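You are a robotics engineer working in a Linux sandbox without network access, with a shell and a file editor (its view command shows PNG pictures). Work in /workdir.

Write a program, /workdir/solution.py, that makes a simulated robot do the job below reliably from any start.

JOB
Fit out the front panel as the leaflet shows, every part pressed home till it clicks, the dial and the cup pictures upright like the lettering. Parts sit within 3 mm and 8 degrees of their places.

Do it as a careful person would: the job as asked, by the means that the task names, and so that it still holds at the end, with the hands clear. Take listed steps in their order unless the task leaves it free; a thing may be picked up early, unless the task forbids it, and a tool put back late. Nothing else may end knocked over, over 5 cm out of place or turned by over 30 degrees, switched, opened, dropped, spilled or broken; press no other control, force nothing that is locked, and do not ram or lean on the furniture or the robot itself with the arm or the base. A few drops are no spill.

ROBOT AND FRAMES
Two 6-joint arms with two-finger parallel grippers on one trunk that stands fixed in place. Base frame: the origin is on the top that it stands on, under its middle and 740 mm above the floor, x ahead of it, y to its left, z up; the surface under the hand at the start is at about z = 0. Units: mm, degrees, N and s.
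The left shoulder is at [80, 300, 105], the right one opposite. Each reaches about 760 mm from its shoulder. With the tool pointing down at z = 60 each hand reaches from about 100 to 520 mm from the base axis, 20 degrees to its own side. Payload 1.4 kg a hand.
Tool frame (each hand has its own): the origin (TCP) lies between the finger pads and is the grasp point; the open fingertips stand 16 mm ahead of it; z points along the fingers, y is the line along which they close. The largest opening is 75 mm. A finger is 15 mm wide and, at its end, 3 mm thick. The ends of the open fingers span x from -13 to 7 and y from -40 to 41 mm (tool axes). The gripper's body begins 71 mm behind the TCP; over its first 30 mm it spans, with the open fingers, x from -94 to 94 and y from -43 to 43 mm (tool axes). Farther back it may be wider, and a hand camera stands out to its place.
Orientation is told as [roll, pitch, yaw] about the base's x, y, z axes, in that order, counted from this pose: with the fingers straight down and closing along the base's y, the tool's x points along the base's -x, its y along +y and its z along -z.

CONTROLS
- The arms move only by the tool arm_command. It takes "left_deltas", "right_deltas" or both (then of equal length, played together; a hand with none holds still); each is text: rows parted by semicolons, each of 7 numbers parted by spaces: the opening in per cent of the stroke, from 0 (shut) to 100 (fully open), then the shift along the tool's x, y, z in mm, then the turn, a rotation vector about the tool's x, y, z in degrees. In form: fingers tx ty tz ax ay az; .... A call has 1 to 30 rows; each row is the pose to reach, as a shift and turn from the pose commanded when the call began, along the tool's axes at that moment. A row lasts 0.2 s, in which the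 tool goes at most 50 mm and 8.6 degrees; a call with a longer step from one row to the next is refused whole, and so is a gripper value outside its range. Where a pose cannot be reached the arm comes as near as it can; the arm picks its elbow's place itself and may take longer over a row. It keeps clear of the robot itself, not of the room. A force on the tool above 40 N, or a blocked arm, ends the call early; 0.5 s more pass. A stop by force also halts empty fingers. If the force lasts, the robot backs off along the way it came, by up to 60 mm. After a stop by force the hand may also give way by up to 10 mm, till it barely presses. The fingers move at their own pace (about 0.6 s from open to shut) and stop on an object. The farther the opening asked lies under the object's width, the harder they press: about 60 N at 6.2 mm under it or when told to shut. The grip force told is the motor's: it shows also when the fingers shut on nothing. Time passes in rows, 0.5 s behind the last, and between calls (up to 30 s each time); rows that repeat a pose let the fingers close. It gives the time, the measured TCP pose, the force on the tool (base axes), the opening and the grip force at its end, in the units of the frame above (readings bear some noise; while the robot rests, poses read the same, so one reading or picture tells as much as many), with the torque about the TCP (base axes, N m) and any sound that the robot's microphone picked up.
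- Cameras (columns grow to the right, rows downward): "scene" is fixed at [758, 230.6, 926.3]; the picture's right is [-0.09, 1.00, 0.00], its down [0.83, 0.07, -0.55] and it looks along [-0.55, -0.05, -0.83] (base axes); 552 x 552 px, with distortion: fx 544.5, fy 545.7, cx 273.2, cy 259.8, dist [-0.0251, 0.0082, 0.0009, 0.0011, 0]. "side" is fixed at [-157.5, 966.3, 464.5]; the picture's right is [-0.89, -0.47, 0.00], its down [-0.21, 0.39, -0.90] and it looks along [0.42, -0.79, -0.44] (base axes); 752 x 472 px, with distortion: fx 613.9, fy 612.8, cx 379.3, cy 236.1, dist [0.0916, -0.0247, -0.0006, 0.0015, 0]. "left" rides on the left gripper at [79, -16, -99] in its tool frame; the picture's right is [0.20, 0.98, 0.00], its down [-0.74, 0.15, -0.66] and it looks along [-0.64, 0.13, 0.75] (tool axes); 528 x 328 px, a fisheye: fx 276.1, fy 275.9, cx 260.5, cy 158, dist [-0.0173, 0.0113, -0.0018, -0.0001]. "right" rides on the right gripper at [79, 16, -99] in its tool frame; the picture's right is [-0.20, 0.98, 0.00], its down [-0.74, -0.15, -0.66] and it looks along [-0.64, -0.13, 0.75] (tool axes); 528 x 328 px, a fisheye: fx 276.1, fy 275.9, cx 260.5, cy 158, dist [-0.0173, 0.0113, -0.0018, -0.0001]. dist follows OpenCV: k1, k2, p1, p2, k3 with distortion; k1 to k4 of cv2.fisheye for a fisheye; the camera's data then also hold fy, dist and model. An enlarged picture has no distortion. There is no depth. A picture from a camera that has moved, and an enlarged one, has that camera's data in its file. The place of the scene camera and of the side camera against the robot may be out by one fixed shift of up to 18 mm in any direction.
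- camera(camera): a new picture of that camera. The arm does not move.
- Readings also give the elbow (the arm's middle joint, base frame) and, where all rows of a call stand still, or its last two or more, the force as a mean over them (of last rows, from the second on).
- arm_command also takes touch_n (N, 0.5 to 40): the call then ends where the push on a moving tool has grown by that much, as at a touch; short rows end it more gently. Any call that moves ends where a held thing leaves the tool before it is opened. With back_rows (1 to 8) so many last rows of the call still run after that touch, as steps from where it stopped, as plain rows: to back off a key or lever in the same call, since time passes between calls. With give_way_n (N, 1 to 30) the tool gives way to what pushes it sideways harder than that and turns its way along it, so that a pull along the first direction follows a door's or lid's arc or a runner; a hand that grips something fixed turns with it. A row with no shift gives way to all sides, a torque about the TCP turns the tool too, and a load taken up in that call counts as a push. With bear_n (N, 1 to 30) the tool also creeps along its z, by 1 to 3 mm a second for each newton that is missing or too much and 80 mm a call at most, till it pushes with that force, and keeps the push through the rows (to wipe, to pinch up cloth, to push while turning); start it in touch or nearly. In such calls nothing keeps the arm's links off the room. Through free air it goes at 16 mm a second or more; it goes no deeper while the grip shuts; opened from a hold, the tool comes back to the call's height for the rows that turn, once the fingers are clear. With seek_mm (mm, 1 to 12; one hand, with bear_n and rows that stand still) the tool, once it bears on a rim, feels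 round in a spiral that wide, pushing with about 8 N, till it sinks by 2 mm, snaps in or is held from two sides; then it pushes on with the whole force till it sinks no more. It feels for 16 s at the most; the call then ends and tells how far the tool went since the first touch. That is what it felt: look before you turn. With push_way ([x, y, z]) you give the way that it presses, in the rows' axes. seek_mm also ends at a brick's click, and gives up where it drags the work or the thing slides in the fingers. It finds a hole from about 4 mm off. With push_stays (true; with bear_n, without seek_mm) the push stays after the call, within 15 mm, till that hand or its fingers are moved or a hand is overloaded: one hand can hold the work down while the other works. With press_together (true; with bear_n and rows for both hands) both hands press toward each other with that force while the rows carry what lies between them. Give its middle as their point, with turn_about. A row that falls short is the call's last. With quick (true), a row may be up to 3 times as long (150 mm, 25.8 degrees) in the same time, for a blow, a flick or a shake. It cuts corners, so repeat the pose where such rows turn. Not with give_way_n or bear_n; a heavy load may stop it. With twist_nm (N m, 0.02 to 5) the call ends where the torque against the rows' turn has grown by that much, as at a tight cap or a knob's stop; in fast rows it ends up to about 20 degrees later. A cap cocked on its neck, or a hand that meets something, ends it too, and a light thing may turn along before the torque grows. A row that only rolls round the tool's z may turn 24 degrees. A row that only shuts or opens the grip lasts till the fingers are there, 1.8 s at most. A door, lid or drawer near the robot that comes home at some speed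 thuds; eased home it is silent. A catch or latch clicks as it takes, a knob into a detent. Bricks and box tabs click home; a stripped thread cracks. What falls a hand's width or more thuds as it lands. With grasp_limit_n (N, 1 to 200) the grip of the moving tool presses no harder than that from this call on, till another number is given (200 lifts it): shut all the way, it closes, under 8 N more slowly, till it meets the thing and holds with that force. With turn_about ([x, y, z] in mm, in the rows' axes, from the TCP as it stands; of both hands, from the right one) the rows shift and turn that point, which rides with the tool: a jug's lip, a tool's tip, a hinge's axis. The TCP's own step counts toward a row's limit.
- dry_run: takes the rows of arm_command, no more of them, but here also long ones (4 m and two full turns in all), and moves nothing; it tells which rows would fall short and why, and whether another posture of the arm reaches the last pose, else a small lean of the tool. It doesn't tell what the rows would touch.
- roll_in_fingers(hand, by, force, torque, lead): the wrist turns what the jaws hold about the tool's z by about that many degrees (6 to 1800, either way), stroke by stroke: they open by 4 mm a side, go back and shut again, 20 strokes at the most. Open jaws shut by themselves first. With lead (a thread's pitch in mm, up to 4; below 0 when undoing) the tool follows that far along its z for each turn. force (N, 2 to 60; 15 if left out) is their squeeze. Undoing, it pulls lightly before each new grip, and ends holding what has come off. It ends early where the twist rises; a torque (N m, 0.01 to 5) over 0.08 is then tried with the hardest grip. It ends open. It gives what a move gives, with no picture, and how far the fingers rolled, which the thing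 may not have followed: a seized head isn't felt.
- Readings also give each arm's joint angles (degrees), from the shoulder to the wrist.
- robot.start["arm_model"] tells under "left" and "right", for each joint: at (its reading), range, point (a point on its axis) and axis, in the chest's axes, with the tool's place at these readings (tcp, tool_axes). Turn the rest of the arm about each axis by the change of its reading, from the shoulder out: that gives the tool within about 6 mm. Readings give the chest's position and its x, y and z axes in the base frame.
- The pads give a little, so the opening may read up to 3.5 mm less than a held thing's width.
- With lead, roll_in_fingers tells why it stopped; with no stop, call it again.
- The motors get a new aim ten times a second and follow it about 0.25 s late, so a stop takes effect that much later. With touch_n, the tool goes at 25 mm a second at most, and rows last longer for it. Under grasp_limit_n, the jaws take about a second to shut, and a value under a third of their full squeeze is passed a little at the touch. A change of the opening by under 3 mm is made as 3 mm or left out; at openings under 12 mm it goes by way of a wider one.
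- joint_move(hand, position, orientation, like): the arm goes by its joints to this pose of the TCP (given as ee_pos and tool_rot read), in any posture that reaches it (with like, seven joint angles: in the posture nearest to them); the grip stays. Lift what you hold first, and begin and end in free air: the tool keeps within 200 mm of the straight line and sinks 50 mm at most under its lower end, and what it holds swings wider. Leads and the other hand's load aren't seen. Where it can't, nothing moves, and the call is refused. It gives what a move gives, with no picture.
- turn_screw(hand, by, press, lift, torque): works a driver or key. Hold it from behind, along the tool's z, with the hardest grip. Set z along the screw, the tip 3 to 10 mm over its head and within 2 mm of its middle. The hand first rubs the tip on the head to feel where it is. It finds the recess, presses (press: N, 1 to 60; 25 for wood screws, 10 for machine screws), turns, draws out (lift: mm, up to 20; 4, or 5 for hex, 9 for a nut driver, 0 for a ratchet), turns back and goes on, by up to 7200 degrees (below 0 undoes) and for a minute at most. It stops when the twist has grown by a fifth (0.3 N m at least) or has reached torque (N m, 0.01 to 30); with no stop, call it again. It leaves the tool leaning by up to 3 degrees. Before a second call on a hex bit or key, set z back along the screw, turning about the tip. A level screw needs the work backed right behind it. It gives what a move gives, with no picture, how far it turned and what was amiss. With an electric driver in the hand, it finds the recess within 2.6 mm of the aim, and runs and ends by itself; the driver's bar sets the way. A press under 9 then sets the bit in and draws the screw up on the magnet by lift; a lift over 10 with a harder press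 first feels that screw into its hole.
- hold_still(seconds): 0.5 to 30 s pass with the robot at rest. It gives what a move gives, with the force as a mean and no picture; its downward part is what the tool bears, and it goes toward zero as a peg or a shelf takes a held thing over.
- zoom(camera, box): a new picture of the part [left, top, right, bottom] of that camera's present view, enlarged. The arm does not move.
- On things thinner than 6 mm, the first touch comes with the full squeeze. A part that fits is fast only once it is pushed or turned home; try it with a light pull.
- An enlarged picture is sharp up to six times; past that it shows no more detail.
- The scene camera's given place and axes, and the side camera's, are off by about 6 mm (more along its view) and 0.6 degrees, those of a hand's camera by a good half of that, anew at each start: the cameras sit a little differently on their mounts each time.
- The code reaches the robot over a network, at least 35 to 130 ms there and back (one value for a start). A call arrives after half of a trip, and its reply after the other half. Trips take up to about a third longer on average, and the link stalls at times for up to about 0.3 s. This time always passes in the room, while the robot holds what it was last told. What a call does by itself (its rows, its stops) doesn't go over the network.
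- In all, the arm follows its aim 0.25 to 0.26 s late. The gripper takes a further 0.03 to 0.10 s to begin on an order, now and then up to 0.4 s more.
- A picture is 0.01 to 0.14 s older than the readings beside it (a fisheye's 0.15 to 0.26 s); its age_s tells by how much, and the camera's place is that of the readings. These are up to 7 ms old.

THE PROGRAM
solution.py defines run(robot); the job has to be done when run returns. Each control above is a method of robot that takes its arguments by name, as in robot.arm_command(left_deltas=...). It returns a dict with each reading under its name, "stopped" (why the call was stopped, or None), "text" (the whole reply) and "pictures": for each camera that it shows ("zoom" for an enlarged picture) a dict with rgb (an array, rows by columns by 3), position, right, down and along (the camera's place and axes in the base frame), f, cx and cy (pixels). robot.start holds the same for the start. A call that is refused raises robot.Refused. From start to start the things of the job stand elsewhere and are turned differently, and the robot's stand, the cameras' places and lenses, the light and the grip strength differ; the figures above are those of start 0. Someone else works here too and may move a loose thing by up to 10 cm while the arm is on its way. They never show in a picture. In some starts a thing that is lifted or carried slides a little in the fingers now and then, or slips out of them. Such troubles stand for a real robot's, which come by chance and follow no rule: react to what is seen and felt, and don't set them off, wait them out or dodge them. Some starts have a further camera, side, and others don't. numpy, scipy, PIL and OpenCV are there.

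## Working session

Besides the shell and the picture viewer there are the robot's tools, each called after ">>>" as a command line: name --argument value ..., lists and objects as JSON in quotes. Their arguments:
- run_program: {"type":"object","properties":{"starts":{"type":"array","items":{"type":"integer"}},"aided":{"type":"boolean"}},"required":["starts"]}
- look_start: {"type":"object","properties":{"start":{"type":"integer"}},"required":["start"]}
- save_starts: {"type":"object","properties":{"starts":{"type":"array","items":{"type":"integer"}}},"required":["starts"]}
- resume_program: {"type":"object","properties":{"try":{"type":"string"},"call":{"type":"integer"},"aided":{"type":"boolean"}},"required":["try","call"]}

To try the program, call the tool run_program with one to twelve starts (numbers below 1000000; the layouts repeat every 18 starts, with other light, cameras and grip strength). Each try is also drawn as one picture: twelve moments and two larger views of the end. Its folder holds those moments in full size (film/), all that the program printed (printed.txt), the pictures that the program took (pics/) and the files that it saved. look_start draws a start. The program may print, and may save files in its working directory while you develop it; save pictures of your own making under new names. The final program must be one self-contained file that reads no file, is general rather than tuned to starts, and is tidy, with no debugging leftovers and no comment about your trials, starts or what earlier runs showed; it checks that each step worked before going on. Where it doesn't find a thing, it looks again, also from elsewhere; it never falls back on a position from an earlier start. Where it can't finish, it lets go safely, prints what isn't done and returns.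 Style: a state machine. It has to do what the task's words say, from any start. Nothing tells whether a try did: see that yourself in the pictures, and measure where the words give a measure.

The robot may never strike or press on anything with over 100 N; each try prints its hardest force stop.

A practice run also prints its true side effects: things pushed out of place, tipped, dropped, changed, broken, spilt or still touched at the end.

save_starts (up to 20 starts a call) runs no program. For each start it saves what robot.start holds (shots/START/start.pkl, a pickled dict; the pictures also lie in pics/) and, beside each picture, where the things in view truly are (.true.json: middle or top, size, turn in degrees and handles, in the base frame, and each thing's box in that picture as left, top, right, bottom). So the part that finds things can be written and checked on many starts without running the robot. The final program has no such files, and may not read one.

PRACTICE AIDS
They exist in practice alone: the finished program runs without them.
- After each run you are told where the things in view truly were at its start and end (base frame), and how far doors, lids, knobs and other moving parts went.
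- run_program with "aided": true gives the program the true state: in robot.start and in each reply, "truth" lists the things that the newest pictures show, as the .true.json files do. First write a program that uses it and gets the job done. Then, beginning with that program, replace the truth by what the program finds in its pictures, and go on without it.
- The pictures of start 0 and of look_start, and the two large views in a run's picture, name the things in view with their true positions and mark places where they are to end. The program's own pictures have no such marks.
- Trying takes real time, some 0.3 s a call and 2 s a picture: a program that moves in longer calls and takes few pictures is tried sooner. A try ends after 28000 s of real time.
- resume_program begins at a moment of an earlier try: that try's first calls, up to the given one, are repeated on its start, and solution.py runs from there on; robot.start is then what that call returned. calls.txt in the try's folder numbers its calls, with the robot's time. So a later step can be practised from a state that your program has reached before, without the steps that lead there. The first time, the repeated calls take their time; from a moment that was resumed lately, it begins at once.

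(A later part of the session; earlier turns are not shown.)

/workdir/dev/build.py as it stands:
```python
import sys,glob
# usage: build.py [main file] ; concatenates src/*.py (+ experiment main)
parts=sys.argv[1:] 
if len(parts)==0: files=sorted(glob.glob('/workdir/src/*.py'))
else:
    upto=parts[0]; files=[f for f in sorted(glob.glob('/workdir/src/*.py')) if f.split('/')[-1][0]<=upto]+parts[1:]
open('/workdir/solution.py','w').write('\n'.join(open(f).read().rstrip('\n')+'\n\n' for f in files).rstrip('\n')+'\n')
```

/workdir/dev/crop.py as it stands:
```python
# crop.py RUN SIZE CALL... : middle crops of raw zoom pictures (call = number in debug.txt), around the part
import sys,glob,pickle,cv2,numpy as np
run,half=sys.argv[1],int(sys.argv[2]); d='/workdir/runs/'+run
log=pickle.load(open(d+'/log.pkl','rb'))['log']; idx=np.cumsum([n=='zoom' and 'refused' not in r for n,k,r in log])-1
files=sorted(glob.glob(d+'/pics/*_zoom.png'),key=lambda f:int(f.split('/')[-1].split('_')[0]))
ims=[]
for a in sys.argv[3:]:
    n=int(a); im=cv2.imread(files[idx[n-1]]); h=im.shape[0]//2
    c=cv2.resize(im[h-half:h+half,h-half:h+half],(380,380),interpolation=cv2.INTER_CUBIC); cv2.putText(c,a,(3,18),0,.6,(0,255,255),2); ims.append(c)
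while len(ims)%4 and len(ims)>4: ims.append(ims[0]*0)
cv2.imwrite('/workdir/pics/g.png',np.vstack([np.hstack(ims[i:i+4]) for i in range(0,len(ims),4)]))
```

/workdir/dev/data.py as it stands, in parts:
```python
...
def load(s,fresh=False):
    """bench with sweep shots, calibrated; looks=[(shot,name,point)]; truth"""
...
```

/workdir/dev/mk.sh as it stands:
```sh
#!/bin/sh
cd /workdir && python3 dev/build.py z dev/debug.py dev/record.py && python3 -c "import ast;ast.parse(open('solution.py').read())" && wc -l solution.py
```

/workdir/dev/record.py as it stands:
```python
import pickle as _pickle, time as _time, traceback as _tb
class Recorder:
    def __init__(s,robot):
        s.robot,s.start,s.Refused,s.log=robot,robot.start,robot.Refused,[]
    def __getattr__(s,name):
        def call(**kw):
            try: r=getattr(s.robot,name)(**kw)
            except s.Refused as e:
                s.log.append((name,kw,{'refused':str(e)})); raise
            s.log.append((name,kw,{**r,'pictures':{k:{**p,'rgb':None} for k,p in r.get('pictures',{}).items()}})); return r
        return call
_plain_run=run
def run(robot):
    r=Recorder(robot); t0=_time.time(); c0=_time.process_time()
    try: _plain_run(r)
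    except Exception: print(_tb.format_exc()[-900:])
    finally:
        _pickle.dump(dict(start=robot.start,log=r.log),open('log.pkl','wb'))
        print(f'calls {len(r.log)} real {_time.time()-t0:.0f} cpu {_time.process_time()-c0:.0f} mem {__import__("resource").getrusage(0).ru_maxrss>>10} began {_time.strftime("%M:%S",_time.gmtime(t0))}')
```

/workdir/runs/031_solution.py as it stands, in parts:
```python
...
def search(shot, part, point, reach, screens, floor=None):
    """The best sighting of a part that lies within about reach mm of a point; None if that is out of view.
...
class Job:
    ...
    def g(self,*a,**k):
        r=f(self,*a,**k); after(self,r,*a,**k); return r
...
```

```bash
cd /workdir && python3 - <<'E'
import pickle,re,glob
for d in sorted(glob.glob('runs/02[4-9]_start*')+glob.glob('runs/03*_start*')):
    try: log=pickle.load(open(d+'/log.pkl','rb'))['log']
    except Exception as e: continue
    for i,(n,k,r) in enumerate(log):
        t=r.get('text','') if isinstance(r,dict) else ''
        if 'out of reach' in t or 'leant' in t:
            m=re.search(r'(out of reach.*|.*leant.*)',t)
            h='left' if 'left_deltas' in k else 'right'
            print(d[5:],i+1,h,r[h+'_ee_pos'],[round(x) for x in r[h+'_tool_rot']],m[1][:200] )
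E
cat src/i_terrain.py
```

```text
024_start38 115 left [129.5, 264.8, 46.6] [1, 17, -1] out of reach, approached as far as the arm can: row 3 (row 3: the arm would meet the robot's body; short by 9.0 mm and 0.0 degrees)
024_start42 351 left [184.2, 113.7, 44.4] [-2, 35, 177] out of reach, approached as far as the arm can: row 1 (row 1: the arm would meet the robot's body; short by 4.0 mm and 1.0 degrees)
024_start45 179 right [184.7, 20.4, 62.1] [-7, 38, 169] out of reach, approached as far as the arm can: row 3 (row 3: the arm would meet the robot's body; short by 5.0 mm and 1.0 degrees)
027_start55 324 left [149.1, 119.5, 44.3] [-1, -56, -12] out of reach, approached as far as the arm can: row 2 (row 2: the arm would meet the robot's body; short by 4.0 mm and 1.0 degrees)
027_start56 115 left [131.3, 263.9, 39.6] [1, 18, 0] out of reach, approached as far as the arm can: row 4 (row 4: the arm would meet the robot's body; short by 8.0 mm and 0.0 degrees)
027_start61 465 left [107.2, 120.8, 51.3] [3, 33, -174] out of reach, approached as far as the arm can: row 2 (row 2: the arm would meet the robot's body; short by 2.0 mm and 4.0 degrees)
027_start61 466 left [104.1, 120.3, 51.9] [3, 33, -174] out of reach, approached as far as the arm can: row 2 (row 2: the arm would meet the robot's body; short by 3.0 mm and 5.0 degrees)
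027_start66 379 right [214.6, 105.4, 48.7] [4, -47, 25] out of reach, approached as far as the arm can: row 4 (row 4: the arm would meet the robot's body; short by 4.0 mm and 1.0 degrees)
030_start110 112 left [131.5, 264.4, 36.9] [1, 17, 0] out of reach, approached as far as the arm can: row 4 (row 4: the arm would meet the robot's body; short by 5.0 mm and 0.0 degrees)
030_start111 226 left [79.4, 149.0, 64.4] [-4, 32, -24] out of reach, approached as far as the arm can: row 23 (row 23: the arm would meet the robot's body; short by 6.0 mm and 6.0 degrees)
030_start111 232 left [65.5, 153.2, 79.8] [2, 22, -15] out of reach, approached as far as the arm can: row 10 (row 10: the arm would meet the robot's body; short by 18.0 mm and 1.0 degrees)
030_start111 238 left [77.2, 145.4, 72.8] [-3, -14, 177] out of reach, approached as far as the arm can: row 20 (row 20: the arm would meet the robot's body; short by 20.0 mm and 9.0 degrees)
030_start113 342 right [154.1, -333.4, 41.3] [13, 11, 22] out of reach, approached as far as the arm can: row 2 (row 2: the arm would meet the robot's body; short by 8.0 mm and 0.0 degrees)
# --------------------------------------------------------------------------- what stands on the bench
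class Terrain:
    """The height of everything on the bench, on a grid of millimetres."""
    CORNER, SIZE = np.array([-300, -800]), (1200, 1600)

    def __init__(self, heights=None):
        self.heights = np.zeros(self.SIZE, np.float32) if heights is None else heights.copy()
        self._widened, self._rolled = {}, {}

    def stack(self, pts, height):
        """Raises the ground under the hull of these points to that height."""
        hull = cv2.convexHull((np.asarray(pts)[:, 1::-1] - self.CORNER[::-1]).astype(np.float32))[:, 0]
        low = np.clip(hull.min(0).astype(int) - 1, 0, self.SIZE[::-1])
        patch = self.heights[low[1]:max(0, int(hull[:, 1].max()) + 2), low[0]:max(0, int(hull[:, 0].max()) + 2)]
        if patch.size:
            mask = cv2.fillConvexPoly(np.zeros(patch.shape, np.uint8), np.round((hull - low) * 16).astype(np.int32), 1, shift=4)
            np.maximum(patch, np.float32(height), out=patch, where=mask > 0)

    def add(self, shape, T):
        for solid in shape.solids:
            pts = apply(T, solid.verts)
            self.stack(pts, pts[:, 2].max() + (3 if solid.tone == TONE_NAMES.index("chrome") else 0))

    def _lookup(self, grid, cell, pts):
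        i, j = (np.clip(((pts[..., k] - self.CORNER[k] + 0.5) / cell).astype(np.int32), 0, grid.shape[k] - 1) for k in (0, 1))
        return grid[i, j]

    def height(self, pts, margin=0):
        """The greatest height within margin mm of each point."""
        if margin not in self._widened:
            self._widened[margin] = cv2.dilate(self.heights, cv2.getStructuringElement(cv2.MORPH_ELLIPSE, (2 * margin + 1,) * 2))
        return self._lookup(self._widened[margin], 1, np.asarray(pts, float))

    def ball_gap(self, pts, radius):
        """How far balls around these points could sink."""
        if radius not in self._rolled:
            coarse = cv2.dilate(self.heights, np.ones((4, 4), np.uint8), anchor=(0, 0))[::4, ::4]
            span = np.arange(-(radius // 4), radius // 4 + 1) * 4.0
            under = radius ** 2 - span[:, None] ** 2 - span ** 2
            self._rolled[radius] = ndimage.grey_dilation(coarse, footprint=under >= 0, structure=np.sqrt(np.maximum(under, 0)))
        return pts[..., 2] - self._lookup(self._rolled[radius], 4, pts)


FINGER_EDGE = np.array([(7, 16), (1.5, 16), (-4, 16), (-9.5, 10.6), (-15, 5.3), (-26, -4.5), (-37, -14), (-48, -23), (-59, -32),
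                        (-70, -41), (-81, -49), (8, 8), (8.5, 0), (8.5, -12), (9, -30), (9, -50)])


def on_hand(T, x, y, z):
    """For a stack of the tool's poses: the points that have these coordinates in it."""
    return T[:, None, :3, 3] + sum(np.asarray(v, float)[..., None] * T[:, None, :3, k] for k, v in enumerate((x, y, z)))


def on_links(joints, axes):
    """Middles of balls that cover the wrist's motor, the wrist and the forearm."""
    forearm = joints[:, 2:3] + (joints[:, 3:4] - joints[:, 2:3]) * np.array([1.0, 0.8, 0.55, 0.3])[:, None]
    return np.concatenate([joints[:, 4:5] - 66 * axes[:, 4:5], joints[:, 4:5], forearm], 1)


def hand_gaps(arm, terrain, q, shut, wide):
    """For a stack of true angles, with the fingers anywhere from shut to wide apart: how far the hand could sink
    till the fingers touch, till they come within 5 mm of a wall, and till the rest of the hand or the arm touches."""
    T, joints, axes = arm.real.chain(q)
    shut, wide = (np.broadcast_to(w, len(T))[:, None] / 2 for w in (shut, wide))
    x, z = FINGER_EDGE.T
    inner, outer = np.interp(z, [-50, -12, 16], [2.7, 0.7, 0]), np.interp(z, [-50, -12, 16], [22, 6.3, 2.3])
    fingers = on_hand(T, np.tile(x, 4), np.hstack([shut + inner, wide + outer, -shut - inner, -wide - outer]), np.tile(z, 4))
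    rails = on_hand(T, [-85, -55, -28, -1] * 3, (wide + 18) * np.repeat([1, -1, 0], 4), [-56, -64, -72, -72] * 3)
    rest = np.hstack([terrain.ball_gap(np.hstack([rails, on_hand(T, [-85, 45], [0, -12 * arm.side], [-109])]), 10),
                      terrain.ball_gap(on_hand(T, [87], [-18 * arm.side], [-109]), 20), terrain.ball_gap(on_links(joints, axes), 40)])
    return (fingers[..., 2] - terrain.height(fingers, 1)).min(1), (fingers[..., 2] - terrain.height(fingers, 5)).min(1), rest.min(1)


def from_segment(pts, a, b):
    share = ((pts - a) * (b - a)).sum(-1, keepdims=True) / ((b - a) ** 2).sum(-1, keepdims=True)
    return np.linalg.norm(pts - a - np.clip(share, 0, 1) * (b - a), axis=-1)


def from_block(*excess):
    """The distance to a box or cylinder, from how far the points lie beyond each of its faces."""
    return np.sqrt(sum(np.maximum(e, 0) ** 2 for e in excess)) + np.minimum(functools.reduce(np.maximum, excess), 0)


def body_gap(arm, q, wide):
    """For a stack of true angles: the room between the arm and the robot's mast, foot and upper arm, or where it was stopped."""
    gap, wide = np.full(len(q), 99.0), np.broadcast_to(wide, len(q))[:, None] / 2
    for stop in arm.barred:
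        gap = np.fmin(gap, 3.5 * np.abs(q - arm.true_angles(stop)).max(1) - 20)
    for kin, angles in ((arm.real, q), (arm.kin, q - arm.errors[:6])):
        T, joints, axes = kin.chain(angles)
        k = (np.hypot(*(T[:, :2, 3] - kin.base[:2]).T) < 290) | (np.hypot(*T[:, :2, 3].T) < 260) | (q[:, 0] * arm.side < -70)
        T, joints, axes = T[k], joints[k], axes[k]
        across = wide[k] + [24, 19, 19, 1, 4, 10, 10]
        jaws = [on_hand(T, [-83, -40, 3, 1, -10, -45, -3], side * across, [-65, -74, -74, 11, -12, -42, -42]) for side in (1, -1)]
        housing = on_hand(T, [89, 53, -79], np.array([-18, -4, 0]) * arm.side, [-113, -106, -90])
        pts = np.hstack([*jaws, housing, on_links(joints, axes)])
        radius, z, foot = np.hypot(pts[..., 0], pts[..., 1]), pts[..., 2], np.abs(pts - kin.base)
        room = np.minimum.reduce([from_segment(pts, np.array([11.0, 0, 50]), np.array([-165.0, 0, 550])) - 29,
                                  from_block(radius - 60, z - 53), from_block(radius - 38, z - 103),
                                  from_block(foot[..., 0] - 44, foot[..., 1] - 108, z - 64),
                                  np.linalg.norm(pts - joints[:, 1:2], axis=2) - 53])
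        room[:, :19] = np.minimum(room[:, :19], from_segment(pts[:, :19], joints[:, 1:2], joints[:, 2:3]) - 44)
        gap[k] = np.minimum(gap[k], (room - ([9, 3, 3, 1, 4, 7, 7] * 2 + [7, 3, 14, 30, 35, 40, 45, 45, 45])).min(1))
    return gap
```

```bash
cd /workdir && dev/mk.sh && cmp solution.py runs/031_solution.py && cp solution.py runs/032_solution.py
```

```text
2660 solution.py
```

>>> run_program --starts '[125,133,138,134,135,136]'

```text
start 125: the program ran to its end; ended at 997 s after 558 calls; force stops 0; side effects: none; picture: runs/032_start125/film.png
truly, at the start (base frame, mm): front panel middle [201.0, 34.0, 27.0], turned -98.0 degrees; white button cap middle [513.0, 379.0, 9.0], turned -97.0 degrees; yellow button cap middle [427.0, 200.0, 17.0], turned 161.0 degrees; green button cap middle [323.0, -2.0, 9.0], turned 167.0 degrees; blue button cap middle [234.0, 332.0, 9.0], turned 176.0 degrees; red button cap middle [488.0, 59.0, 9.0], turned -139.0 degrees; panel gauge middle [539.0, -205.0, 18.0], turned -176.0 degrees; green pilot lens middle [202.0, -233.0, 8.0], turned -78.0 degrees; orange pilot lens middle [464.0, -60.0, 12.0], turned 3.0 degrees; mains rocker middle [400.0, -221.0, 21.0], turned -11.0 degrees; walnut knob middle [230.0, 404.0, 14.0], turned -6.0 degrees; walnut knob middle [248.0, -349.0, 14.0], turned -118.0 degrees; kitting board middle [428.0, 216.0, 4.0], turned -93.0 degrees; kitting board middle [405.0, -105.0, 15.0], turned -90.0 degrees; brass union nut middle [584.0, -480.0, 12.0], turned -15.0 degrees; brass union nut middle [621.0, -447.0, 12.0], turned 162.0 degrees
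truly, at the end (base frame, mm): front panel middle [200.0, 34.0, 27.0], turned -98.0 degrees; white button cap middle [210.0, 101.0, 43.0], turned -98.0 degrees; yellow button cap middle [205.0, 70.0, 43.0], turned -98.0 degrees; green button cap middle [201.0, 39.0, 43.0], turned -98.0 degrees; blue button cap middle [197.0, 8.0, 43.0], turned -98.0 degrees; red button cap middle [193.0, -22.0, 43.0], turned -98.0 degrees; panel gauge middle [218.0, 158.0, 28.0], turned -98.0 degrees; green pilot lens middle [208.0, -68.0, 31.0], turned 48.0 degrees; orange pilot lens middle [165.0, -62.0, 31.0], turned 22.0 degrees; mains rocker middle [181.0, -106.0, 31.0], turned -99.0 degrees; walnut knob middle [227.0, 222.0, 54.0], turned -94.0 degrees; walnut knob middle [174.0, -154.0, 54.0], turned 152.0 degrees
All parts are fitted.
calls 558 real 1195 cpu 101 mem 433 began 58:00

start 133: the program ran to its end; ended at 1479 s after 796 calls; force stops 0; side effects: none; picture: runs/032_start133/film.png
truly, at the start (base frame, mm): front panel middle [303.0, 228.0, 27.0], turned 62.0 degrees; white button cap middle [601.0, 414.0, 9.0], turned -15.0 degrees; yellow button cap middle [713.0, 219.0, 9.0], turned -12.0 degrees; green button cap middle [524.0, 60.0, 12.0], turned 126.0 degrees; blue button cap middle [496.0, 227.0, 11.0], turned 121.0 degrees; red button cap middle [473.0, 1.0, 9.0], turned -80.0 degrees; panel gauge middle [250.0, -148.0, 22.0], turned -119.0 degrees; green pilot lens middle [393.0, -71.0, 8.0], turned 79.0 degrees; orange pilot lens middle [552.0, 257.0, 16.0], turned -72.0 degrees; mains rocker middle [148.0, -113.0, 13.0], turned -49.0 degrees; walnut knob middle [535.0, 392.0, 14.0], turned -174.0 degrees; walnut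 knob middle [140.0, -13.0, 14.0], turned 0.0 degrees; brass union nut middle [203.0, -411.0, 12.0], turned -136.0 degrees; brass union nut middle [229.0, -438.0, 12.0], turned 117.0 degrees; kitting board middle [546.0, 182.0, 4.0], turned -131.0 degrees; brass union nut middle [180.0, -435.0, 12.0], turned -60.0 degrees
truly, at the end (base frame, mm): front panel middle [303.0, 228.0, 27.0], turned 62.0 degrees; white button cap middle [271.0, 169.0, 43.0], turned 61.0 degrees; yellow button cap middle [286.0, 196.0, 43.0], turned 61.0 degrees; green button cap middle [300.0, 223.0, 43.0], turned 62.0 degrees; blue button cap middle [315.0, 251.0, 43.0], turned 61.0 degrees; red button cap middle [330.0, 278.0, 43.0], turned 61.0 degrees; panel gauge middle [243.0, 118.0, 28.0], turned 63.0 degrees; green pilot lens middle [331.0, 326.0, 31.0], turned 89.0 degrees; orange pilot lens middle [370.0, 305.0, 31.0], turned 143.0 degrees; mains rocker middle [371.0, 353.0, 31.0], turned -118.0 degrees; walnut knob middle [212.0, 61.0, 54.0], turned -62.0 degrees; walnut knob middle [393.0, 395.0, 54.0], turned 62.0 degrees; brass union nut middle [157.0, -458.0, 12.0], turned 86.0 degrees; brass union nut middle [180.0, -435.0, 12.0], turned -60.0 degrees; brass union nut middle [203.0, -411.0, 12.0], turned -136.0 degrees; parts bin middle [219.0, -474.0, 30.0], turned -135.0 degrees
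All parts are fitted.
calls 796 real 1705 cpu 164 mem 449 began 57:45

start 138: the program ran to its end; ended at 1044 s after 544 calls; force stops 0; side effects: none; picture: runs/032_start138/film.png
truly, at the start (base frame, mm): front panel middle [246.0, 2.0, 27.0], turned 84.0 degrees; white button cap middle [236.0, 375.0, 9.0], turned 35.0 degrees; yellow button cap middle [468.0, 346.0, 9.0], turned -34.0 degrees; green button cap middle [484.0, 2.0, 9.0], turned -77.0 degrees; blue button cap middle [401.0, 322.0, 9.0], turned 24.0 degrees; red button cap middle [422.0, 115.0, 17.0], turned 106.0 degrees; panel gauge middle [381.0, -367.0, 18.0], turned -110.0 degrees; green pilot lens middle [402.0, -214.0, 16.0], turned 125.0 degrees; orange pilot lens middle [472.0, -184.0, 11.0], turned 38.0 degrees; mains rocker middle [318.0, -268.0, 13.0], turned -16.0 degrees; walnut knob middle [178.0, 316.0, 14.0], turned 1.0 degrees; walnut knob middle [144.0, -415.0, 14.0], turned -53.0 degrees; kitting board middle [412.0, -159.0, 15.0], turned -90.0 degrees; kitting board middle [395.0, 120.0, 4.0], turned -91.0 degrees; brass union nut middle [584.0, -530.0, 12.0], turned -15.0 degrees; leaflet middle [631.0, 46.0, 133.0], turned -92.0 degrees
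truly, at the end (base frame, mm): front panel middle [244.0, 3.0, 27.0], turned 84.0 degrees; white button cap middle [238.0, -64.0, 43.0], turned 84.0 degrees; yellow button cap middle [241.0, -33.0, 43.0], turned 83.0 degrees; green button cap middle [244.0, -2.0, 43.0], turned 85.0 degrees; blue button cap middle [247.0, 29.0, 43.0], turned 84.0 degrees; red button cap middle [250.0, 60.0, 43.0], turned 84.0 degrees; panel gauge middle [232.0, -121.0, 28.0], turned 84.0 degrees; green pilot lens middle [232.0, 105.0, 31.0], turned -169.0 degrees; orange pilot lens middle [276.0, 100.0, 31.0], turned -157.0 degrees; mains rocker middle [258.0, 144.0, 31.0], turned 85.0 degrees; walnut knob middle [263.0, 192.0, 54.0], turned 82.0 degrees; walnut knob middle [226.0, -186.0, 54.0], turned 26.0 degrees
All parts are fitted.
calls 544 real 1272 cpu 97 mem 425 began 57:46

start 134: the program ran to its end; ended at 934 s after 510 calls; force stops 0; side effects: none; picture: runs/032_start134/film.png
truly, at the start (base frame, mm): front panel middle [202.0, -222.0, 27.0], turned -84.0 degrees; white button cap middle [364.0, 67.0, 9.0], turned 53.0 degrees; yellow button cap middle [447.0, -273.0, 9.0], turned 124.0 degrees; green button cap middle [443.0, -114.0, 17.0], turned 92.0 degrees; blue button cap middle [365.0, -213.0, 17.0], turned -16.0 degrees; red button cap middle [314.0, 85.0, 9.0], turned -2.0 degrees; panel gauge middle [232.0, -578.0, 18.0], turned -167.0 degrees; green pilot lens middle [335.0, -582.0, 8.0], turned -39.0 degrees; orange pilot lens middle [429.0, -437.0, 8.0], turned -58.0 degrees; mains rocker middle [359.0, -475.0, 21.0], turned 40.0 degrees; walnut knob middle [38.0, 84.0, 14.0], turned -165.0 degrees; walnut knob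 middle [-18.0, -423.0, 14.0], turned 137.0 degrees; kitting board middle [355.0, -405.0, 15.0], turned -90.0 degrees; leaflet middle [578.0, -278.0, 133.0], turned -91.0 degrees; kitting board middle [394.0, -114.0, 4.0], turned -89.0 degrees
truly, at the end (base frame, mm): front panel middle [201.0, -221.0, 27.0], turned -84.0 degrees; white button cap middle [193.0, -154.0, 43.0], turned -84.0 degrees; yellow button cap middle [197.0, -185.0, 43.0], turned -84.0 degrees; green button cap middle [200.0, -216.0, 43.0], turned -84.0 degrees; blue button cap middle [203.0, -247.0, 43.0], turned -83.0 degrees; red button cap middle [207.0, -278.0, 43.0], turned 97.0 degrees; panel gauge middle [187.0, -97.0, 28.0], turned -84.0 degrees; green pilot lens middle [233.0, -318.0, 31.0], turned -142.0 degrees; orange pilot lens middle [189.0, -323.0, 31.0], turned -112.0 degrees; mains rocker middle [216.0, -362.0, 31.0], turned -84.0 degrees; walnut knob middle [180.0, -32.0, 54.0], turned 156.0 degrees; walnut knob middle [221.0, -410.0, 54.0], turned 168.0 degrees; kitting board middle [355.0, -405.0, 15.0], turned -90.0 degrees
All parts are fitted.
calls 510 real 1175 cpu 95 mem 390 began 58:03

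start 135: the program ran to its end; ended at 1475 s after 728 calls; force stops 0; side effects: none; picture: runs/032_start135/film.png
truly, at the start (base frame, mm): front panel middle [200.0, -54.0, 27.0], turned -96.0 degrees; white button cap middle [297.0, 221.0, 10.0], turned 114.0 degrees; yellow button cap middle [342.0, 15.0, 17.0], turned -122.0 degrees; green button cap middle [458.0, 250.0, 9.0], turned -145.0 degrees; blue button cap middle [396.0, 150.0, 17.0], turned 123.0 degrees; red button cap middle [438.0, 69.0, 11.0], turned 131.0 degrees; panel gauge middle [237.0, -404.0, 18.0], turned -152.0 degrees; green pilot lens middle [312.0, -110.0, 16.0], turned -41.0 degrees; orange pilot lens middle [419.0, 0.0, 15.0], turned -24.0 degrees; mains rocker middle [313.0, -44.0, 13.0], turned -89.0 degrees; walnut knob middle [171.0, 252.0, 14.0], turned 79.0 degrees; walnut knob middle [365.0, -402.0, 14.0], turned 96.0 degrees; kitting board middle [355.0, -205.0, 15.0], turned -90.0 degrees; kitting board middle [366.0, 120.0, 4.0], turned -88.0 degrees; leaflet middle [555.0, -109.0, 133.0], turned -92.0 degrees; brass union nut middle [534.0, -547.0, 12.0], turned -91.0 degrees
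truly, at the end (base frame, mm): front panel middle [200.0, -54.0, 27.0], turned -96.0 degrees; white button cap middle [207.0, 13.0, 43.0], turned -95.0 degrees; yellow button cap middle [204.0, -18.0, 43.0], turned -96.0 degrees; green button cap middle [201.0, -49.0, 43.0], turned -96.0 degrees; blue button cap middle [198.0, -80.0, 43.0], turned -96.0 degrees; red button cap middle [195.0, -111.0, 43.0], turned 85.0 degrees; panel gauge middle [213.0, 70.0, 28.0], turned -96.0 degrees; green pilot lens middle [212.0, -156.0, 31.0], turned -34.0 degrees; orange pilot lens middle [169.0, -151.0, 31.0], turned 58.0 degrees; mains rocker middle [186.0, -195.0, 31.0], turned 84.0 degrees; walnut knob middle [219.0, 135.0, 54.0], turned -18.0 degrees; walnut knob middle [182.0, -243.0, 54.0], turned 49.0 degrees
All parts are fitted.
calls 728 real 1714 cpu 194 mem 512 began 57:41

start 136: the program ran to its end; ended at 1057 s after 572 calls; force stops 0; side effects: none; picture: runs/032_start136/film.png
truly, at the start (base frame, mm): front panel middle [234.0, -10.0, 27.0], turned -88.0 degrees; white button cap middle [306.0, 236.0, 10.0], turned 107.0 degrees; yellow button cap middle [359.0, 61.0, 17.0], turned 74.0 degrees; green button cap middle [474.0, 58.0, 9.0], turned 125.0 degrees; blue button cap middle [116.0, 171.0, 9.0], turned -177.0 degrees; red button cap middle [220.0, 302.0, 9.0], turned -165.0 degrees; panel gauge middle [439.0, -203.0, 23.0], turned -136.0 degrees; green pilot lens middle [472.0, -1.0, 8.0], turned 124.0 degrees; orange pilot lens middle [442.0, -69.0, 8.0], turned 44.0 degrees; mains rocker middle [335.0, -312.0, 13.0], turned 97.0 degrees; walnut knob middle [409.0, 331.0, 14.0], turned 166.0 degrees; walnut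 knob middle [231.0, -309.0, 14.0], turned 90.0 degrees; kitting board middle [377.0, 147.0, 4.0], turned -88.0 degrees; kitting board middle [380.0, -126.0, 15.0], turned -90.0 degrees; leaflet middle [622.0, 85.0, 133.0], turned -90.0 degrees; brass union nut middle [584.0, -563.0, 12.0], turned 131.0 degrees
truly, at the end (base frame, mm): front panel middle [234.0, -10.0, 27.0], turned -88.0 degrees; white button cap middle [231.0, 57.0, 43.0], turned -88.0 degrees; yellow button cap middle [232.0, 26.0, 43.0], turned -89.0 degrees; green button cap middle [233.0, -5.0, 43.0], turned -88.0 degrees; blue button cap middle [234.0, -36.0, 43.0], turned -88.0 degrees; red button cap middle [235.0, -67.0, 43.0], turned 92.0 degrees; panel gauge middle [229.0, 115.0, 28.0], turned -87.0 degrees; green pilot lens middle [259.0, -109.0, 31.0], turned 6.0 degrees; orange pilot lens middle [215.0, -111.0, 31.0], turned 136.0 degrees; mains rocker middle [238.0, -152.0, 31.0], turned -87.0 degrees; walnut knob middle [227.0, 180.0, 54.0], turned 80.0 degrees; walnut knob middle [240.0, -200.0, 54.0], turned 2.0 degrees
All parts are fitted.
calls 572 real 1283 cpu 107 mem 412 began 57:46
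```

```bash
cd /workdir; dev/odd 032 | cut -c1-400
```

```text
== 032_start125
240 [red cap] appr seek ok
== 032_start133
153 [white cap] appr seek ok
614 [steam knob] seek ok
== 032_start134
435 [steam knob] appr gras carr alig inse alig inse *snap chec 
== 032_start135
208 [green cap] appr gras carr alig inse alig inse *snap chec 
277 [red cap] RG appr seek RG RG appr seek appr gras seek appr seek RG RG appr gras carr alig inse alig inse *snap chec 
== 032_start136
357 [orange lens] appr gras carr alig inse *snap chec pres chec 
== 032_start138
168 [green cap] appr gras seek ok
```

```bash
cd /workdir && dev/lg 032_start135 "pick|plan|again|sight|hold|==  *seek|Blocked|bare" 277 505 | cut -c1-170 | grep -v "bare True" | head -120
```

```text
277 pick right tilt 45.38 y 0.00 [427.8 70.6 21.2] open 34.00
281 again [435.3 68.7 5. ] moved [-3. -0.4 -2.8 -0.3 -0.2 -0.8] v59
281 pick right tilt 41.63 y -0.00 [425.6 70.3 19. ] open 34.00
289 hold True s0.59 a0.70 q0.30 sh0.9 w 19.00 off [0.6 -0.3 -1.1 1.6 0.5 1. ] at [1.9 -0.3 15.9] v60
289 plan stop tilt 31.91 [378.6 -524.9 23.1] rel 0.00
291 hold True s0.53 a0.64 q0.26 sh0.9 w 19.00 off [0. 0. 0. 0. 0. 0.] at [1.9 -0.2 15.8] v61
299 == seek red cap right t 613.00
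301 sight red cap [382.8 -517.9 11.6] s0.77 a1.00 q0.54 sh1.0 [381.4 -523. 11. ] up [1. -0. -0.] v62
303 sight red cap [381.4 -523. 11. ] s0.61 a0.90 q0.44 sh1.0 [381.1 -518.9 7.9] up [0. 0. -1.] v63
305 sight red cap [381.1 -518.9 7.9] s0.55 a0.92 q0.40 sh1.0 [377. -527.4 8.2] up [0. 0. -1.] v64
307 sight red cap [377. -527.4 8.2] s0.94 a0.97 q0.72 sh1.0 [383. -522.9 5.4] up [-0. -0. -1.] v65
307 pick right tilt 32.04 y 0.00 [374.6 -529.6 18.8] open 34.00
309 sight red cap [383. -522.9 5.4] s0.75 a1.00 q0.53 sh1.0 [382.1 -522.9 10.9] up [1. -0. 0.] v66
309 again None v67
309 == seek red cap right t 645.60
311 sight red cap [383. -522.9 5.4] s0.81 a0.99 q0.57 sh1.0 [380.4 -524.3 11.2] up [1. -0. -0.] v68
313 sight red cap [380.4 -524.3 11.2] s0.82 a0.92 q0.60 sh1.0 [381.9 -520.4 7.3] up [0. -0. -1.] v69
315 sight red cap [381.9 -520.4 7.3] s0.63 a0.96 q0.47 sh1.0 [376.6 -525.9 7.9] up [0. -0. -1.] v70
318 sight red cap [376.6 -525.9 7.9] s0.71 a0.97 q0.54 sh1.0 [385.1 -522.9 12.2] up [1. -0.1 -0. ] v71
318 pick right tilt 31.96 y 0.00 [373.8 -527.3 20.7] open 34.00
320 again [381.8 -523.4 8.1] moved [-0.1 -3. 0.8 0.1 -0. -2.4] v72
320 pick right tilt 32.04 y -0.00 [373.4 -530. 21.4] open 34.00
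325 hold True s0.97 a0.97 q0.64 sh0.9 w 19.00 off [0. 0. 0. 0. 0. 0.] at [0.4 -0.2 20.2] v73
325 plan stop tilt 39.25 [376.2 -528.2 27.8] rel 0.00
327 hold True s0.96 a0.99 q0.67 sh0.9 w 19.00 off [-0. 0. 0.8 0. 3.8 0.1] at [0.4 -0.2 21. ] v74
335 == seek red cap right t 700.00
337 sight red cap [382.7 -517.1 11.5] s0.65 a0.99 q0.46 sh1.0 [381.5 -516.6 11. ] up [1. -0. -0.] v75
339 sight red cap [381.5 -516.6 11. ] s0.65 a0.93 q0.48 sh1.0 [380.7 -513.3 7.8] up [0. 0. -1.] v76
341 sight red cap [380.7 -513.3 7.8] s0.63 a0.97 q0.48 sh1.0 [376.2 -525.2 13.3] up [1. 0.2 0.1] v77
343 sight red cap [376.2 -525.2 13.3] s0.74 a0.93 q0.54 sh1.0 [383.8 -517.7 6.2] up [-0. 0. -1.] v78
343 pick right tilt 31.97 y 0.00 [390.6 -509.5 19.6] open 34.00
345 again [381.7 -517.5 8. ] moved [-2.1 0.2 1.8 -0.1 -0. 0.7] v79
345 pick right tilt 32.05 y -0.00 [388.4 -509.2 21.3] open 34.00
354 hold True s0.96 a0.97 q0.63 sh0.9 w 19.10 off [0. 0. 0. 0. 0. 0.] at [0.2 -0.3 19.1] v80
354 plan stop tilt 40.20 [391. -504.1 27.1] rel 0.00
356 hold True s0.98 a0.97 q0.65 sh0.9 w 19.10 off [0.1 -0. -0. 0.6 0.1 0.5] at [0.3 -0.4 19.1] v81
362 == seek red cap right t 759.50
364 sight red cap [384.4 -513.9 12.6] s0.98 a0.98 q0.70 sh1.0 [379.4 -514.9 9.2] up [0.1 -0. -1. ] v82
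366 sight red cap [379.4 -514.9 9.2] s0.58 a0.90 q0.41 sh1.0 [376.7 -518.1 8.3] up [0. 0. -1.] v83
368 sight red cap [376.7 -518.1 8.3] s0.62 a0.92 q0.45 sh1.0 [380. -512.3 8.2] up [0. 0. -1.] v84
370 sight red cap [380. -512.3 8.2] s0.67 a0.86 q0.46 sh1.0 [381.7 -516.2 7. ] up [0. 0. -1.] v85
370 pick right tilt 24.48 y 0.02 [375.9 -523. 23.8] open 34.00
372 sight red cap [379.4 -514.9 9.2] s0.91 a1.00 q0.65 sh1.0 [380.1 -514. 11.9] up [1. -0. -0.1] v86
372 again None v87
372 == seek red cap right t 783.70
374 sight red cap [379.4 -514.9 9.2] s0.98 a0.99 q0.68 sh1.0 [380.7 -514.2 11.8] up [1. 0. -0.1] v88
376 sight red cap [380.7 -514.2 11.8] s0.89 a0.93 q0.65 sh1.0 [379.2 -512.5 7.1] up [0. 0. -1.] v89
378 sight red cap [379.2 -512.5 7.1] s0.63 a0.95 q0.47 sh1.0 [376.3 -519.2 7.8] up [0. 0. -1.] v90
380 sight red cap [376.3 -519.2 7.8] s0.64 a0.98 q0.50 sh1.0 [384.6 -509.8 13.4] up [1. -0.2 0.1] v91
380 pick right tilt 3.29 y 0.02 [381.6 -515. 28.8] open 34.00
382 again [374.6 -512.8 11.8] moved [-6.1 1.4 -0. -1.3 -0.2 1.1] v92
382 pick right tilt 3.66 y 0.00 [375.5 -513.2 28.8] open 34.00
391 == seek red cap right t 830.00
393 sight red cap [374.6 -512.8 11.8] s0.80 a0.97 q0.61 sh1.0 [375.3 -512.9 11.7] up [1. -0. 0.] v93
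395 sight red cap [375.3 -512.9 11.7] s0.46 a0.88 q0.32 sh1.0 [383.6 -515.9 10.9] up [1. -0. -0.] v94
398 sight red cap [383.6 -515.9 10.9] s0.57 a0.89 q0.40 sh1.0 [377. -518.4 8.3] up [0. 0. -1.] v95
400 sight red cap [377. -518.4 8.3] s0.58 a0.88 q0.40 sh1.0 [384.4 -512.7 8.1] up [-0. 0. -1.] v96
400 pick right tilt 44.81 y 0.03 [365.1 -510.1 25.2] open 34.00
402 again None v97
402 == seek red cap right t 865.30
404 sight red cap [375.3 -512.9 11.7] s0.74 a0.87 q0.50 sh1.0 [377.7 -516.8 7.8] up [-0. -0. -1.] v98
406 sight red cap [377.7 -516.8 7.8] s0.68 a0.96 q0.52 sh1.0 [381.2 -514.9 7.8] up [0. -0. -1.] v99
408 sight red cap [381.2 -514.9 7.8] s0.48 a0.88 q0.33 sh1.0 [384.2 -515.3 10.9] up [1. -0. -0.] v100
410 sight red cap [384.2 -515.3 10.9] s0.93 a0.94 q0.69 sh1.0 [378.5 -512.2 6.8] up [-0. 0. -1.] v101
410 pick right tilt 39.97 y -0.00 [381.5 -503.3 21.1] open 34.00
412 again [382.2 -515.3 5.3] moved [3.7 -3.1 -1.5 -0.3 0.2 -0.6] v102
412 pick right tilt 40.27 y -0.00 [385.3 -506.3 19.6] open 34.00
419 hold True s0.93 a0.97 q0.63 sh0.9 w 19.10 off [-0. -0.1 0.5 0.4 -1.1 -0.2] at [2. -0.1 18.5] v103
419 plan stop tilt 36.46 [390.7 -504.4 26.2] rel 0.00
421 hold True s0.81 a0.80 q0.45 sh0.9 w 19.00 off [0. 0. 0. 0. 0. 0.] at [2.1 -0.1 18.3] v104
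427 == seek red cap right t 923.40
429 sight red cap [384.3 -515.7 14.4] s0.69 a0.90 q0.46 sh1.0 [385.2 -513.6 10.6] up [1. 0. -0.] v105
431 sight red cap [385.2 -513.6 10.6] s0.66 a0.92 q0.48 sh1.0 [384.3 -510.7 10.3] up [1. 0. 0.] v106
433 sight red cap [384.3 -510.7 10.3] s0.66 a0.89 q0.49 sh1.0 [381.5 -514.6 10.4] up [1. 0. -0.] v107
433 pick right tilt 30.14 y -0.00 [376.9 -523.8 24.1] open 34.00
435 sight red cap [381.5 -514.6 10.4] s0.61 a0.95 q0.41 sh1.0 [386.5 -512.4 10.8] up [1. 0. -0.] v108
435 again [386.5 -512.5 10.6] moved [5. 2.2 0.2 -0.1 -0. -1.1] v109
435 pick right tilt 30.02 y 0.00 [381.7 -521.5 24.3] open 34.00
442 hold True s0.50 a0.84 q0.31 sh0.9 w 19.00 off [0. 0. 0. 0. 0. 0.] at [-0.4 -0.1 18.3] v110
442 plan stop tilt 31.58 [373.8 -516.5 24.7] rel 0.00
444 hold True s0.54 a0.75 q0.30 sh0.9 w 19.00 off [-0.1 -0.1 0. 0.2 -0.3 -0.1] at [-0.5 -0.1 18.3] v111
450 == seek red cap right t 977.50
452 sight red cap [383.5 -516.8 11.1] s0.76 a0.86 q0.54 sh1.0 [383.3 -520.3 7.9] up [-0. 0. 1.] v112
452 pick right tilt 0.13 y 0.00 [385.4 -520.2 24.9] open 34.00
454 again [383. -519. 7.6] moved [-0.3 1.3 -0.2 -0.4 -0.1 -2.3] v113
454 pick right tilt 0.41 y -0.01 [385. -518.8 24.6] open 34.00
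462 hold True s0.69 a0.84 q0.44 sh0.9 w 18.80 off [0.2 0.2 0.5 0.3 -1.3 0. ] at [3.1 0.2 19. ] v114
462 plan seat tilt 1.04 [193.8 -110.4 61.7] rel 0.00
496 pick right tilt 1.26 y -0.02 [235. -406.8 39.9] open 68.00
498 again [235.1 -405.3 17.6] moved [0.5 -0.4 1.2 0.3 -0.7 -0.2] v123
498 pick right tilt 0.54 y -0.01 [235.2 -407.3 41.1] open 68.00
504 hold True s0.93 a0.79 q0.67 sh1.0 w 52.80 off [0.2 -0.2 0.2 0.2 -0.3 0. ] at [3. -0.2 23.7] v124
504 plan seat tilt 0.30 [214.1 67.4 53.1] rel 0.00
```

```bash
cd /workdir && python3 dev/crop.py 032_start135 110 281 289 301 303 305 307 325 327 337 339 343 354 364 366 419 433 && python3 -c "
import cv2
im=cv2.imread('pics/g.png'); cv2.imwrite('pics/g.png',cv2.resize(im,(1140,1140),interpolation=cv2.INTER_AREA))"; grep -n -A14 "def cap_shape" src/e_models.py; sed -n '/^class Sighting/,$p' src/l_sight.py
```

```text
17:def cap_shape(colour):
18-    ink, outlines = CAP_PICTURES[colour]
19-    rings = [bevelled(20.1, 18.1, -8.5, 0.01), bevelled(21.8, 19.8, -7.6, 0.85),
20-             bevelled(21.8, 19.8, 7.6, 0.85), bevelled(20.1, 18.1, 8.5, 0.01)]
21-    return Shape([Solid(colour, rings)], [Mark(ink, flat(o, 8.5)) for o in outlines])
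22-
23-
24-def gauge_shape():
25-    def needle(*points):
26-        return Mark("red", flat(points, 15.9) @ rot((0, 0, 225)).T, closed=False)
27-    return Shape([Solid("black", lathe([(42.8, -17.5), (45.8, -16), (45.8, 4.6)], 16)),
28-                  Solid("chrome", lathe([(54, 4.6), (54, 15.3), (51.7, 16.9)], 32), opaque=False),
29-                  Solid("chrome", lathe([(54, 4.6), (54, 13.6)], 16), outlined=False)],
30-                 [Mark("white", circle(47.2, 14.6, n=32)), needle((3, -0.7), (16, -0.35)), needle((16, 0.35), (3, 0.7)),
31-                  needle((-3, 0.9), (-6.2, 0.9), (-6.2, -0.9), (-3, -0.9))])
class Sighting:
    """A part fitted to a picture: local is its pose in the camera's frame, pose in the base frame.

    agreement tells how well its faces have their colours, shown how much of it is in sight, and evidence sums up both
    its colours and its edges, for the choice between parts and between poses.
    """

    def __init__(self, shot, part, start, prior, screens, reaches=(14, 9, 5, 3)):
        self.shot, self.part = shot, part
        self.fit = part.fit(shot, start, prior, reaches, screens)
        self.local, self.pose = self.fit.T, shot.pose @ self.fit.T
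        self.agreement = self.shown = self.evidence = 0.0
        if self.fit.count:
            self._weigh(part.shape, screens)

    def _weigh(self, shape, screens):
        window, back = Window(self.shot, self.local[:3, 3], shape.radius + 1, shape.radius / 26, ()), inv(self.local)
        tones = window.paint(shape, self.local, shape.radius + 1)
        pts, shown = window.pts[tones >= 0], np.zeros(tones.shape, bool)
        shown[tones >= 0] = self.shot.shows(pts * np.minimum(shape.first_hit(back[:3, 3], apply(back, pts))[0], 1.5)[:, None], screens)
        masks = {tone: (tones == tone) & shown for tone in np.unique(tones[shown]) if TONE_NAMES[tone] != "chrome"}
        likes = np.array([(window.share(tone, m), m.sum() ** 0.5) for tone, m in masks.items()])
        if len(likes):
            self.agreement, self.shown = float(np.average(likes[:, 0], weights=likes[:, 1])), float(shown[tones >= 0].mean())
            colours = sum(np.minimum(1.0, window.like(tone) * 14 - 5)[m].sum() for tone, m in masks.items())
            self.evidence = colours * window.cell ** 2 + 8 * self.fit.count * (self.fit.support - 0.5)

    @property
    def quality(self):
        return self.fit.merit * self.agreement

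    @property
    def good(self):
        return self.quality > self.part.least and self.shown > 0.35

    @property
    def fair(self):
        """Whether it will do where the part is expected anyway."""
        return self.quality > 0.62 * self.part.least and self.shown > 0.35

    @property
    def readable(self):
        """Whether the part's picture faces the camera, if it has one."""
        return not self.part.pictured or between(-self.local[:3, 3], self.local[:3, 2]) < 72

    @property
    def sure(self):
        return self.good and self.readable


class Hold:
    """A part in the fingers; local is its pose in the tool's frame. Their pads have turned it square to them."""
    DOUBT, SLID = np.array([1.2, 0.25, 0.65, 1.0, 4.0, 1.0]), np.array([4.8, 0.5, 4.0, 3.0, 30.0, 3.0])
    SCATTER = np.random.default_rng(2).normal(size=(40, 6)) * (2.5, 0, 2.5, 0, 8, 0) * np.linspace(0.7, 3, 40)[:, None]

    def __init__(self, arm, part):
        self.arm, self.part, self.sighting, self.trusted = arm, part, None, True
        local = inv(arm.tool()) @ part.pose
        bearing = math.degrees(math.atan2(local[1, 1], local[1, 0]))
        height = apply(inv(local), (2, 0, 16 - part.depth))[2]
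        nearest, self.width, z = min(part.pinches, key=lambda pinch: abs(wrap(2 * (pinch[0] - bearing))) + abs(pinch[2] - height))
        bearing += 0 if part.round else wrap(2 * (nearest - bearing)) / 2
        R = align(local[:3, :3] @ rot((0, 0, bearing)) @ EX, EY) @ local[:3, :3]
        self.local = self.expected = pose(R, apply(local, EZ * z) * (1, 0, 1) - R[:, 2] * z)

    @property
    def firm(self):
        return self.width - 6 < self.arm.width < self.width + 6

    @property
    def pose(self):
        return self.arm.tool() @ self.local

    @property
    def foot(self):
        return apply(self.local, EZ * self.part.shape.verts[:, 2].min())

    def screen(self):
        return self.part.shape, inv(self.arm.mount) @ self.local, 1.0

    def see(self, shot, screens=()):
        """Finds the part in a picture, also where it has slid in the fingers; tells whether it did.

        Seen end-on, a part shows too little of its tilt for that to be refined.
        """
        eye, screens = inv(self.arm.mount), [shot.hand(0.5), *screens]
        end_on = between(self.arm.mount[:3, 3] - self.local[:3, 3], self.local[:3, 2]) < self.part.end_on

        def fit(start, doubt, pivoted=False):
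            doubt = np.minimum(doubt, [9, 9, 9, 0.7, 0.7, 0.7]) if end_on and not pivoted else doubt
            return Sighting(shot, self.part, eye @ start, near(eye @ self.expected, doubt, eye[:3, :3]), screens)
        best = fit(self.local, self.DOUBT)
        if not best.sure or self.sighting is None or best.quality < 0.8 * self.sighting.quality:
            for k, step in enumerate(self.SCATTER):
                if k >= 6 and best.sure or best.quality > 0.7:
                    break
                start = pose(rot(step[3:]) @ self.local[:3, :3], self.local[:3, 3] + step[:3])
                other = fit(start, self.DOUBT if k < 6 else self.SLID, k >= 12)
                best = max(best, other, key=lambda s: s.evidence) if k < 12 or other.good else best
        if best.fair:
            mm, degrees = apart(self.arm.mount @ best.local, self.expected if self.sighting is None else self.local)
            if mm > (4.5 if self.sighting is None else 1.5) or degrees > 8:
                best = fit(self.arm.mount @ best.local, self.SLID, degrees > 8)
                self.expected = self.arm.mount @ best.local
            self.local, self.sighting = self.arm.mount @ best.local, best
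        return best.fair

    def lower(self, mm):
        """Takes in that the part is so much lower than it seemed: farther along the line of sight, if that is steep."""
        ray, down = unit(self.local[:3, 3] - self.arm.mount[:3, 3]), -self.arm.tool()[2, :3]
        way = ray if ray @ down > 0.5 else down
        self.local = self.expected = shift(*way * mm / (way @ down)) @ self.local


def search(shot, part, point, reach, screens, floor=None):
    """The best sighting of a part that lies within about reach mm of a point; None if that is out of view.

    It lies on the mat or a board, unless the height of another floor is given.
    """
    back, eye = inv(shot.pose), shot.pose[:3, 3]
    if apply(back, point)[2] < 30 or eye[2] < point[2] + 30:
        return None
    window, found = Window(shot, apply(back, point), reach + part.shape.radius + 4, part.shape.radius / 15, screens), []
    for up in part.rests + part.leans:
        for yaw in range(0, 360, 360 if part.round and abs(up[2]) > 0.99 else 15):
            T = part.resting(up, yaw, EZ * (floor or BOARD_TOP / 2))
            T[:3, 3] = eye + (point - eye) * (T[2, 3] - eye[2]) / (point[2] - eye[2])
            score, ray = window.slide(part.shape, back @ T)
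            ray = shot.pose[:3, :3] @ ray
            T[:3, 3] = eye + ray * (T[2, 3] - eye[2]) / min(ray[2], -1.0)
            found.append((score, T))
    starts = []
    for _, T in sorted(found, key=lambda x: -x[0]):
        if len(starts) < part.tries and all(part.turned_by(T, other) > 25 for other in starts):
            starts.append(T)
    rough = [Sighting(shot, part, back @ T, near(back @ T, (6, 6, 4, 12, 12, 20), back[:3, :3]), screens) for T in starts]
    rough.sort(key=lambda s: -s.evidence)
    return rough[0] if rough[0].agreement < 0.4 else best_lying(rough[:part.tries // 3 + 1], screens, floor)


def best_lying(rough, screens, floor=None):
    """The best of these sightings once each is made to lie on something, flat or leaning."""
    shot, part = rough[0].shot, rough[0].part
    boards, sightings = boards_around(shot, rough[0], screens), []
    for T in [s.pose for s in rough]:
        flat = pose(part.nearest_rest(T[:3, :3]), T[:3, 3])
        if apart(flat, T)[1] < 20:
            sightings.append(lying(shot, part, flat, floor or floor_under(part, flat, T[:3, 3], boards), True, screens))
        if apart(flat, T)[1] > 4:
            corner = apply(T, part.shape.verts[(part.shape.verts @ T[2, :3]).argmin()])
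            sightings.append(lying(shot, part, T, floor or floor_under(part, T, corner, boards), False, screens))
    return max(sightings, key=lambda s: s.evidence)


def boards_around(shot, sighting, screens):
    """The outlines on the bench of the white boards near a part; they are convex, so their hulls reach on under it."""
    span, back = np.arange(-60.0, 61.0), inv(shot.pose)
    pts = np.dstack([*np.meshgrid(span + sighting.pose[0, 3], span + sighting.pose[1, 3]), np.full((121, 121), BOARD_TOP)])
    seen = apply(back, pts)
    white = likeness(colour_features(shot.sample(shot.pixels(seen))), "steel") > 0.5
    white &= shot.shows(seen, [*screens, (sighting.part.shape, sighting.local, 1.5)])
    white = cv2.morphologyEx(white.astype(np.uint8), cv2.MORPH_OPEN, np.ones((4, 4)))
    outlines = cv2.findContours(white, cv2.RETR_EXTERNAL, cv2.CHAIN_APPROX_SIMPLE)[0]
    return [(cv2.convexHull(o) + pts[0, 0, :2]).astype(np.float32) for o in outlines if cv2.contourArea(o) > 500]


def floor_under(part, T, foot, boards):
    """Whether a part bears on a board or the mat at this foot; near a board's edge its apparent size decides."""
    inside = max([cv2.pointPolygonTest(board, foot[:2].tolist(), True) for board in boards] + [-99.0])
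    lowest = apply(T, part.shape.verts)[:, 2].min()
    return BOARD_TOP * (np.clip(lowest - 2.5, -5, 5) / 6 + inside / (0.5 * part.shape.radius) > 0)


def lying(shot, part, T, floor, flat, screens):
    """A sighting of a part that stands on a floor, about as at pose T. One that lies flat counts for more."""
    back, eye = inv(shot.pose), shot.pose[:3, 3]
    doubt = (0.8 if floor <= BOARD_TOP else 4.0) + max(0.0, math.hypot(*(eye - shot.arm.kin.base)[:2]) - 420) / 30

    def drop(T):
        return (part.shape.verts @ T[2, :3]).min()
    start = back @ pose(T[:3, :3], eye + (T[:3, 3] - eye) * (floor - drop(T) - eye[2]) / (T[2, 3] - eye[2]))
    loose = near(start, (9, 9, 9, 0.7, 0.7, 20) if flat else (9, 9, 9, 10, 10, 20), back[:3, :3])

    def prior(local):
        placed = shot.pose @ local
        return np.append(loose(local), (placed[2, 3] + drop(T if flat else placed) - floor) / doubt)
    sighting = Sighting(shot, part, start, prior, screens, (8, 5, 4, 3))
    sighting.evidence += flat * sighting.fit.count
    return sighting
```

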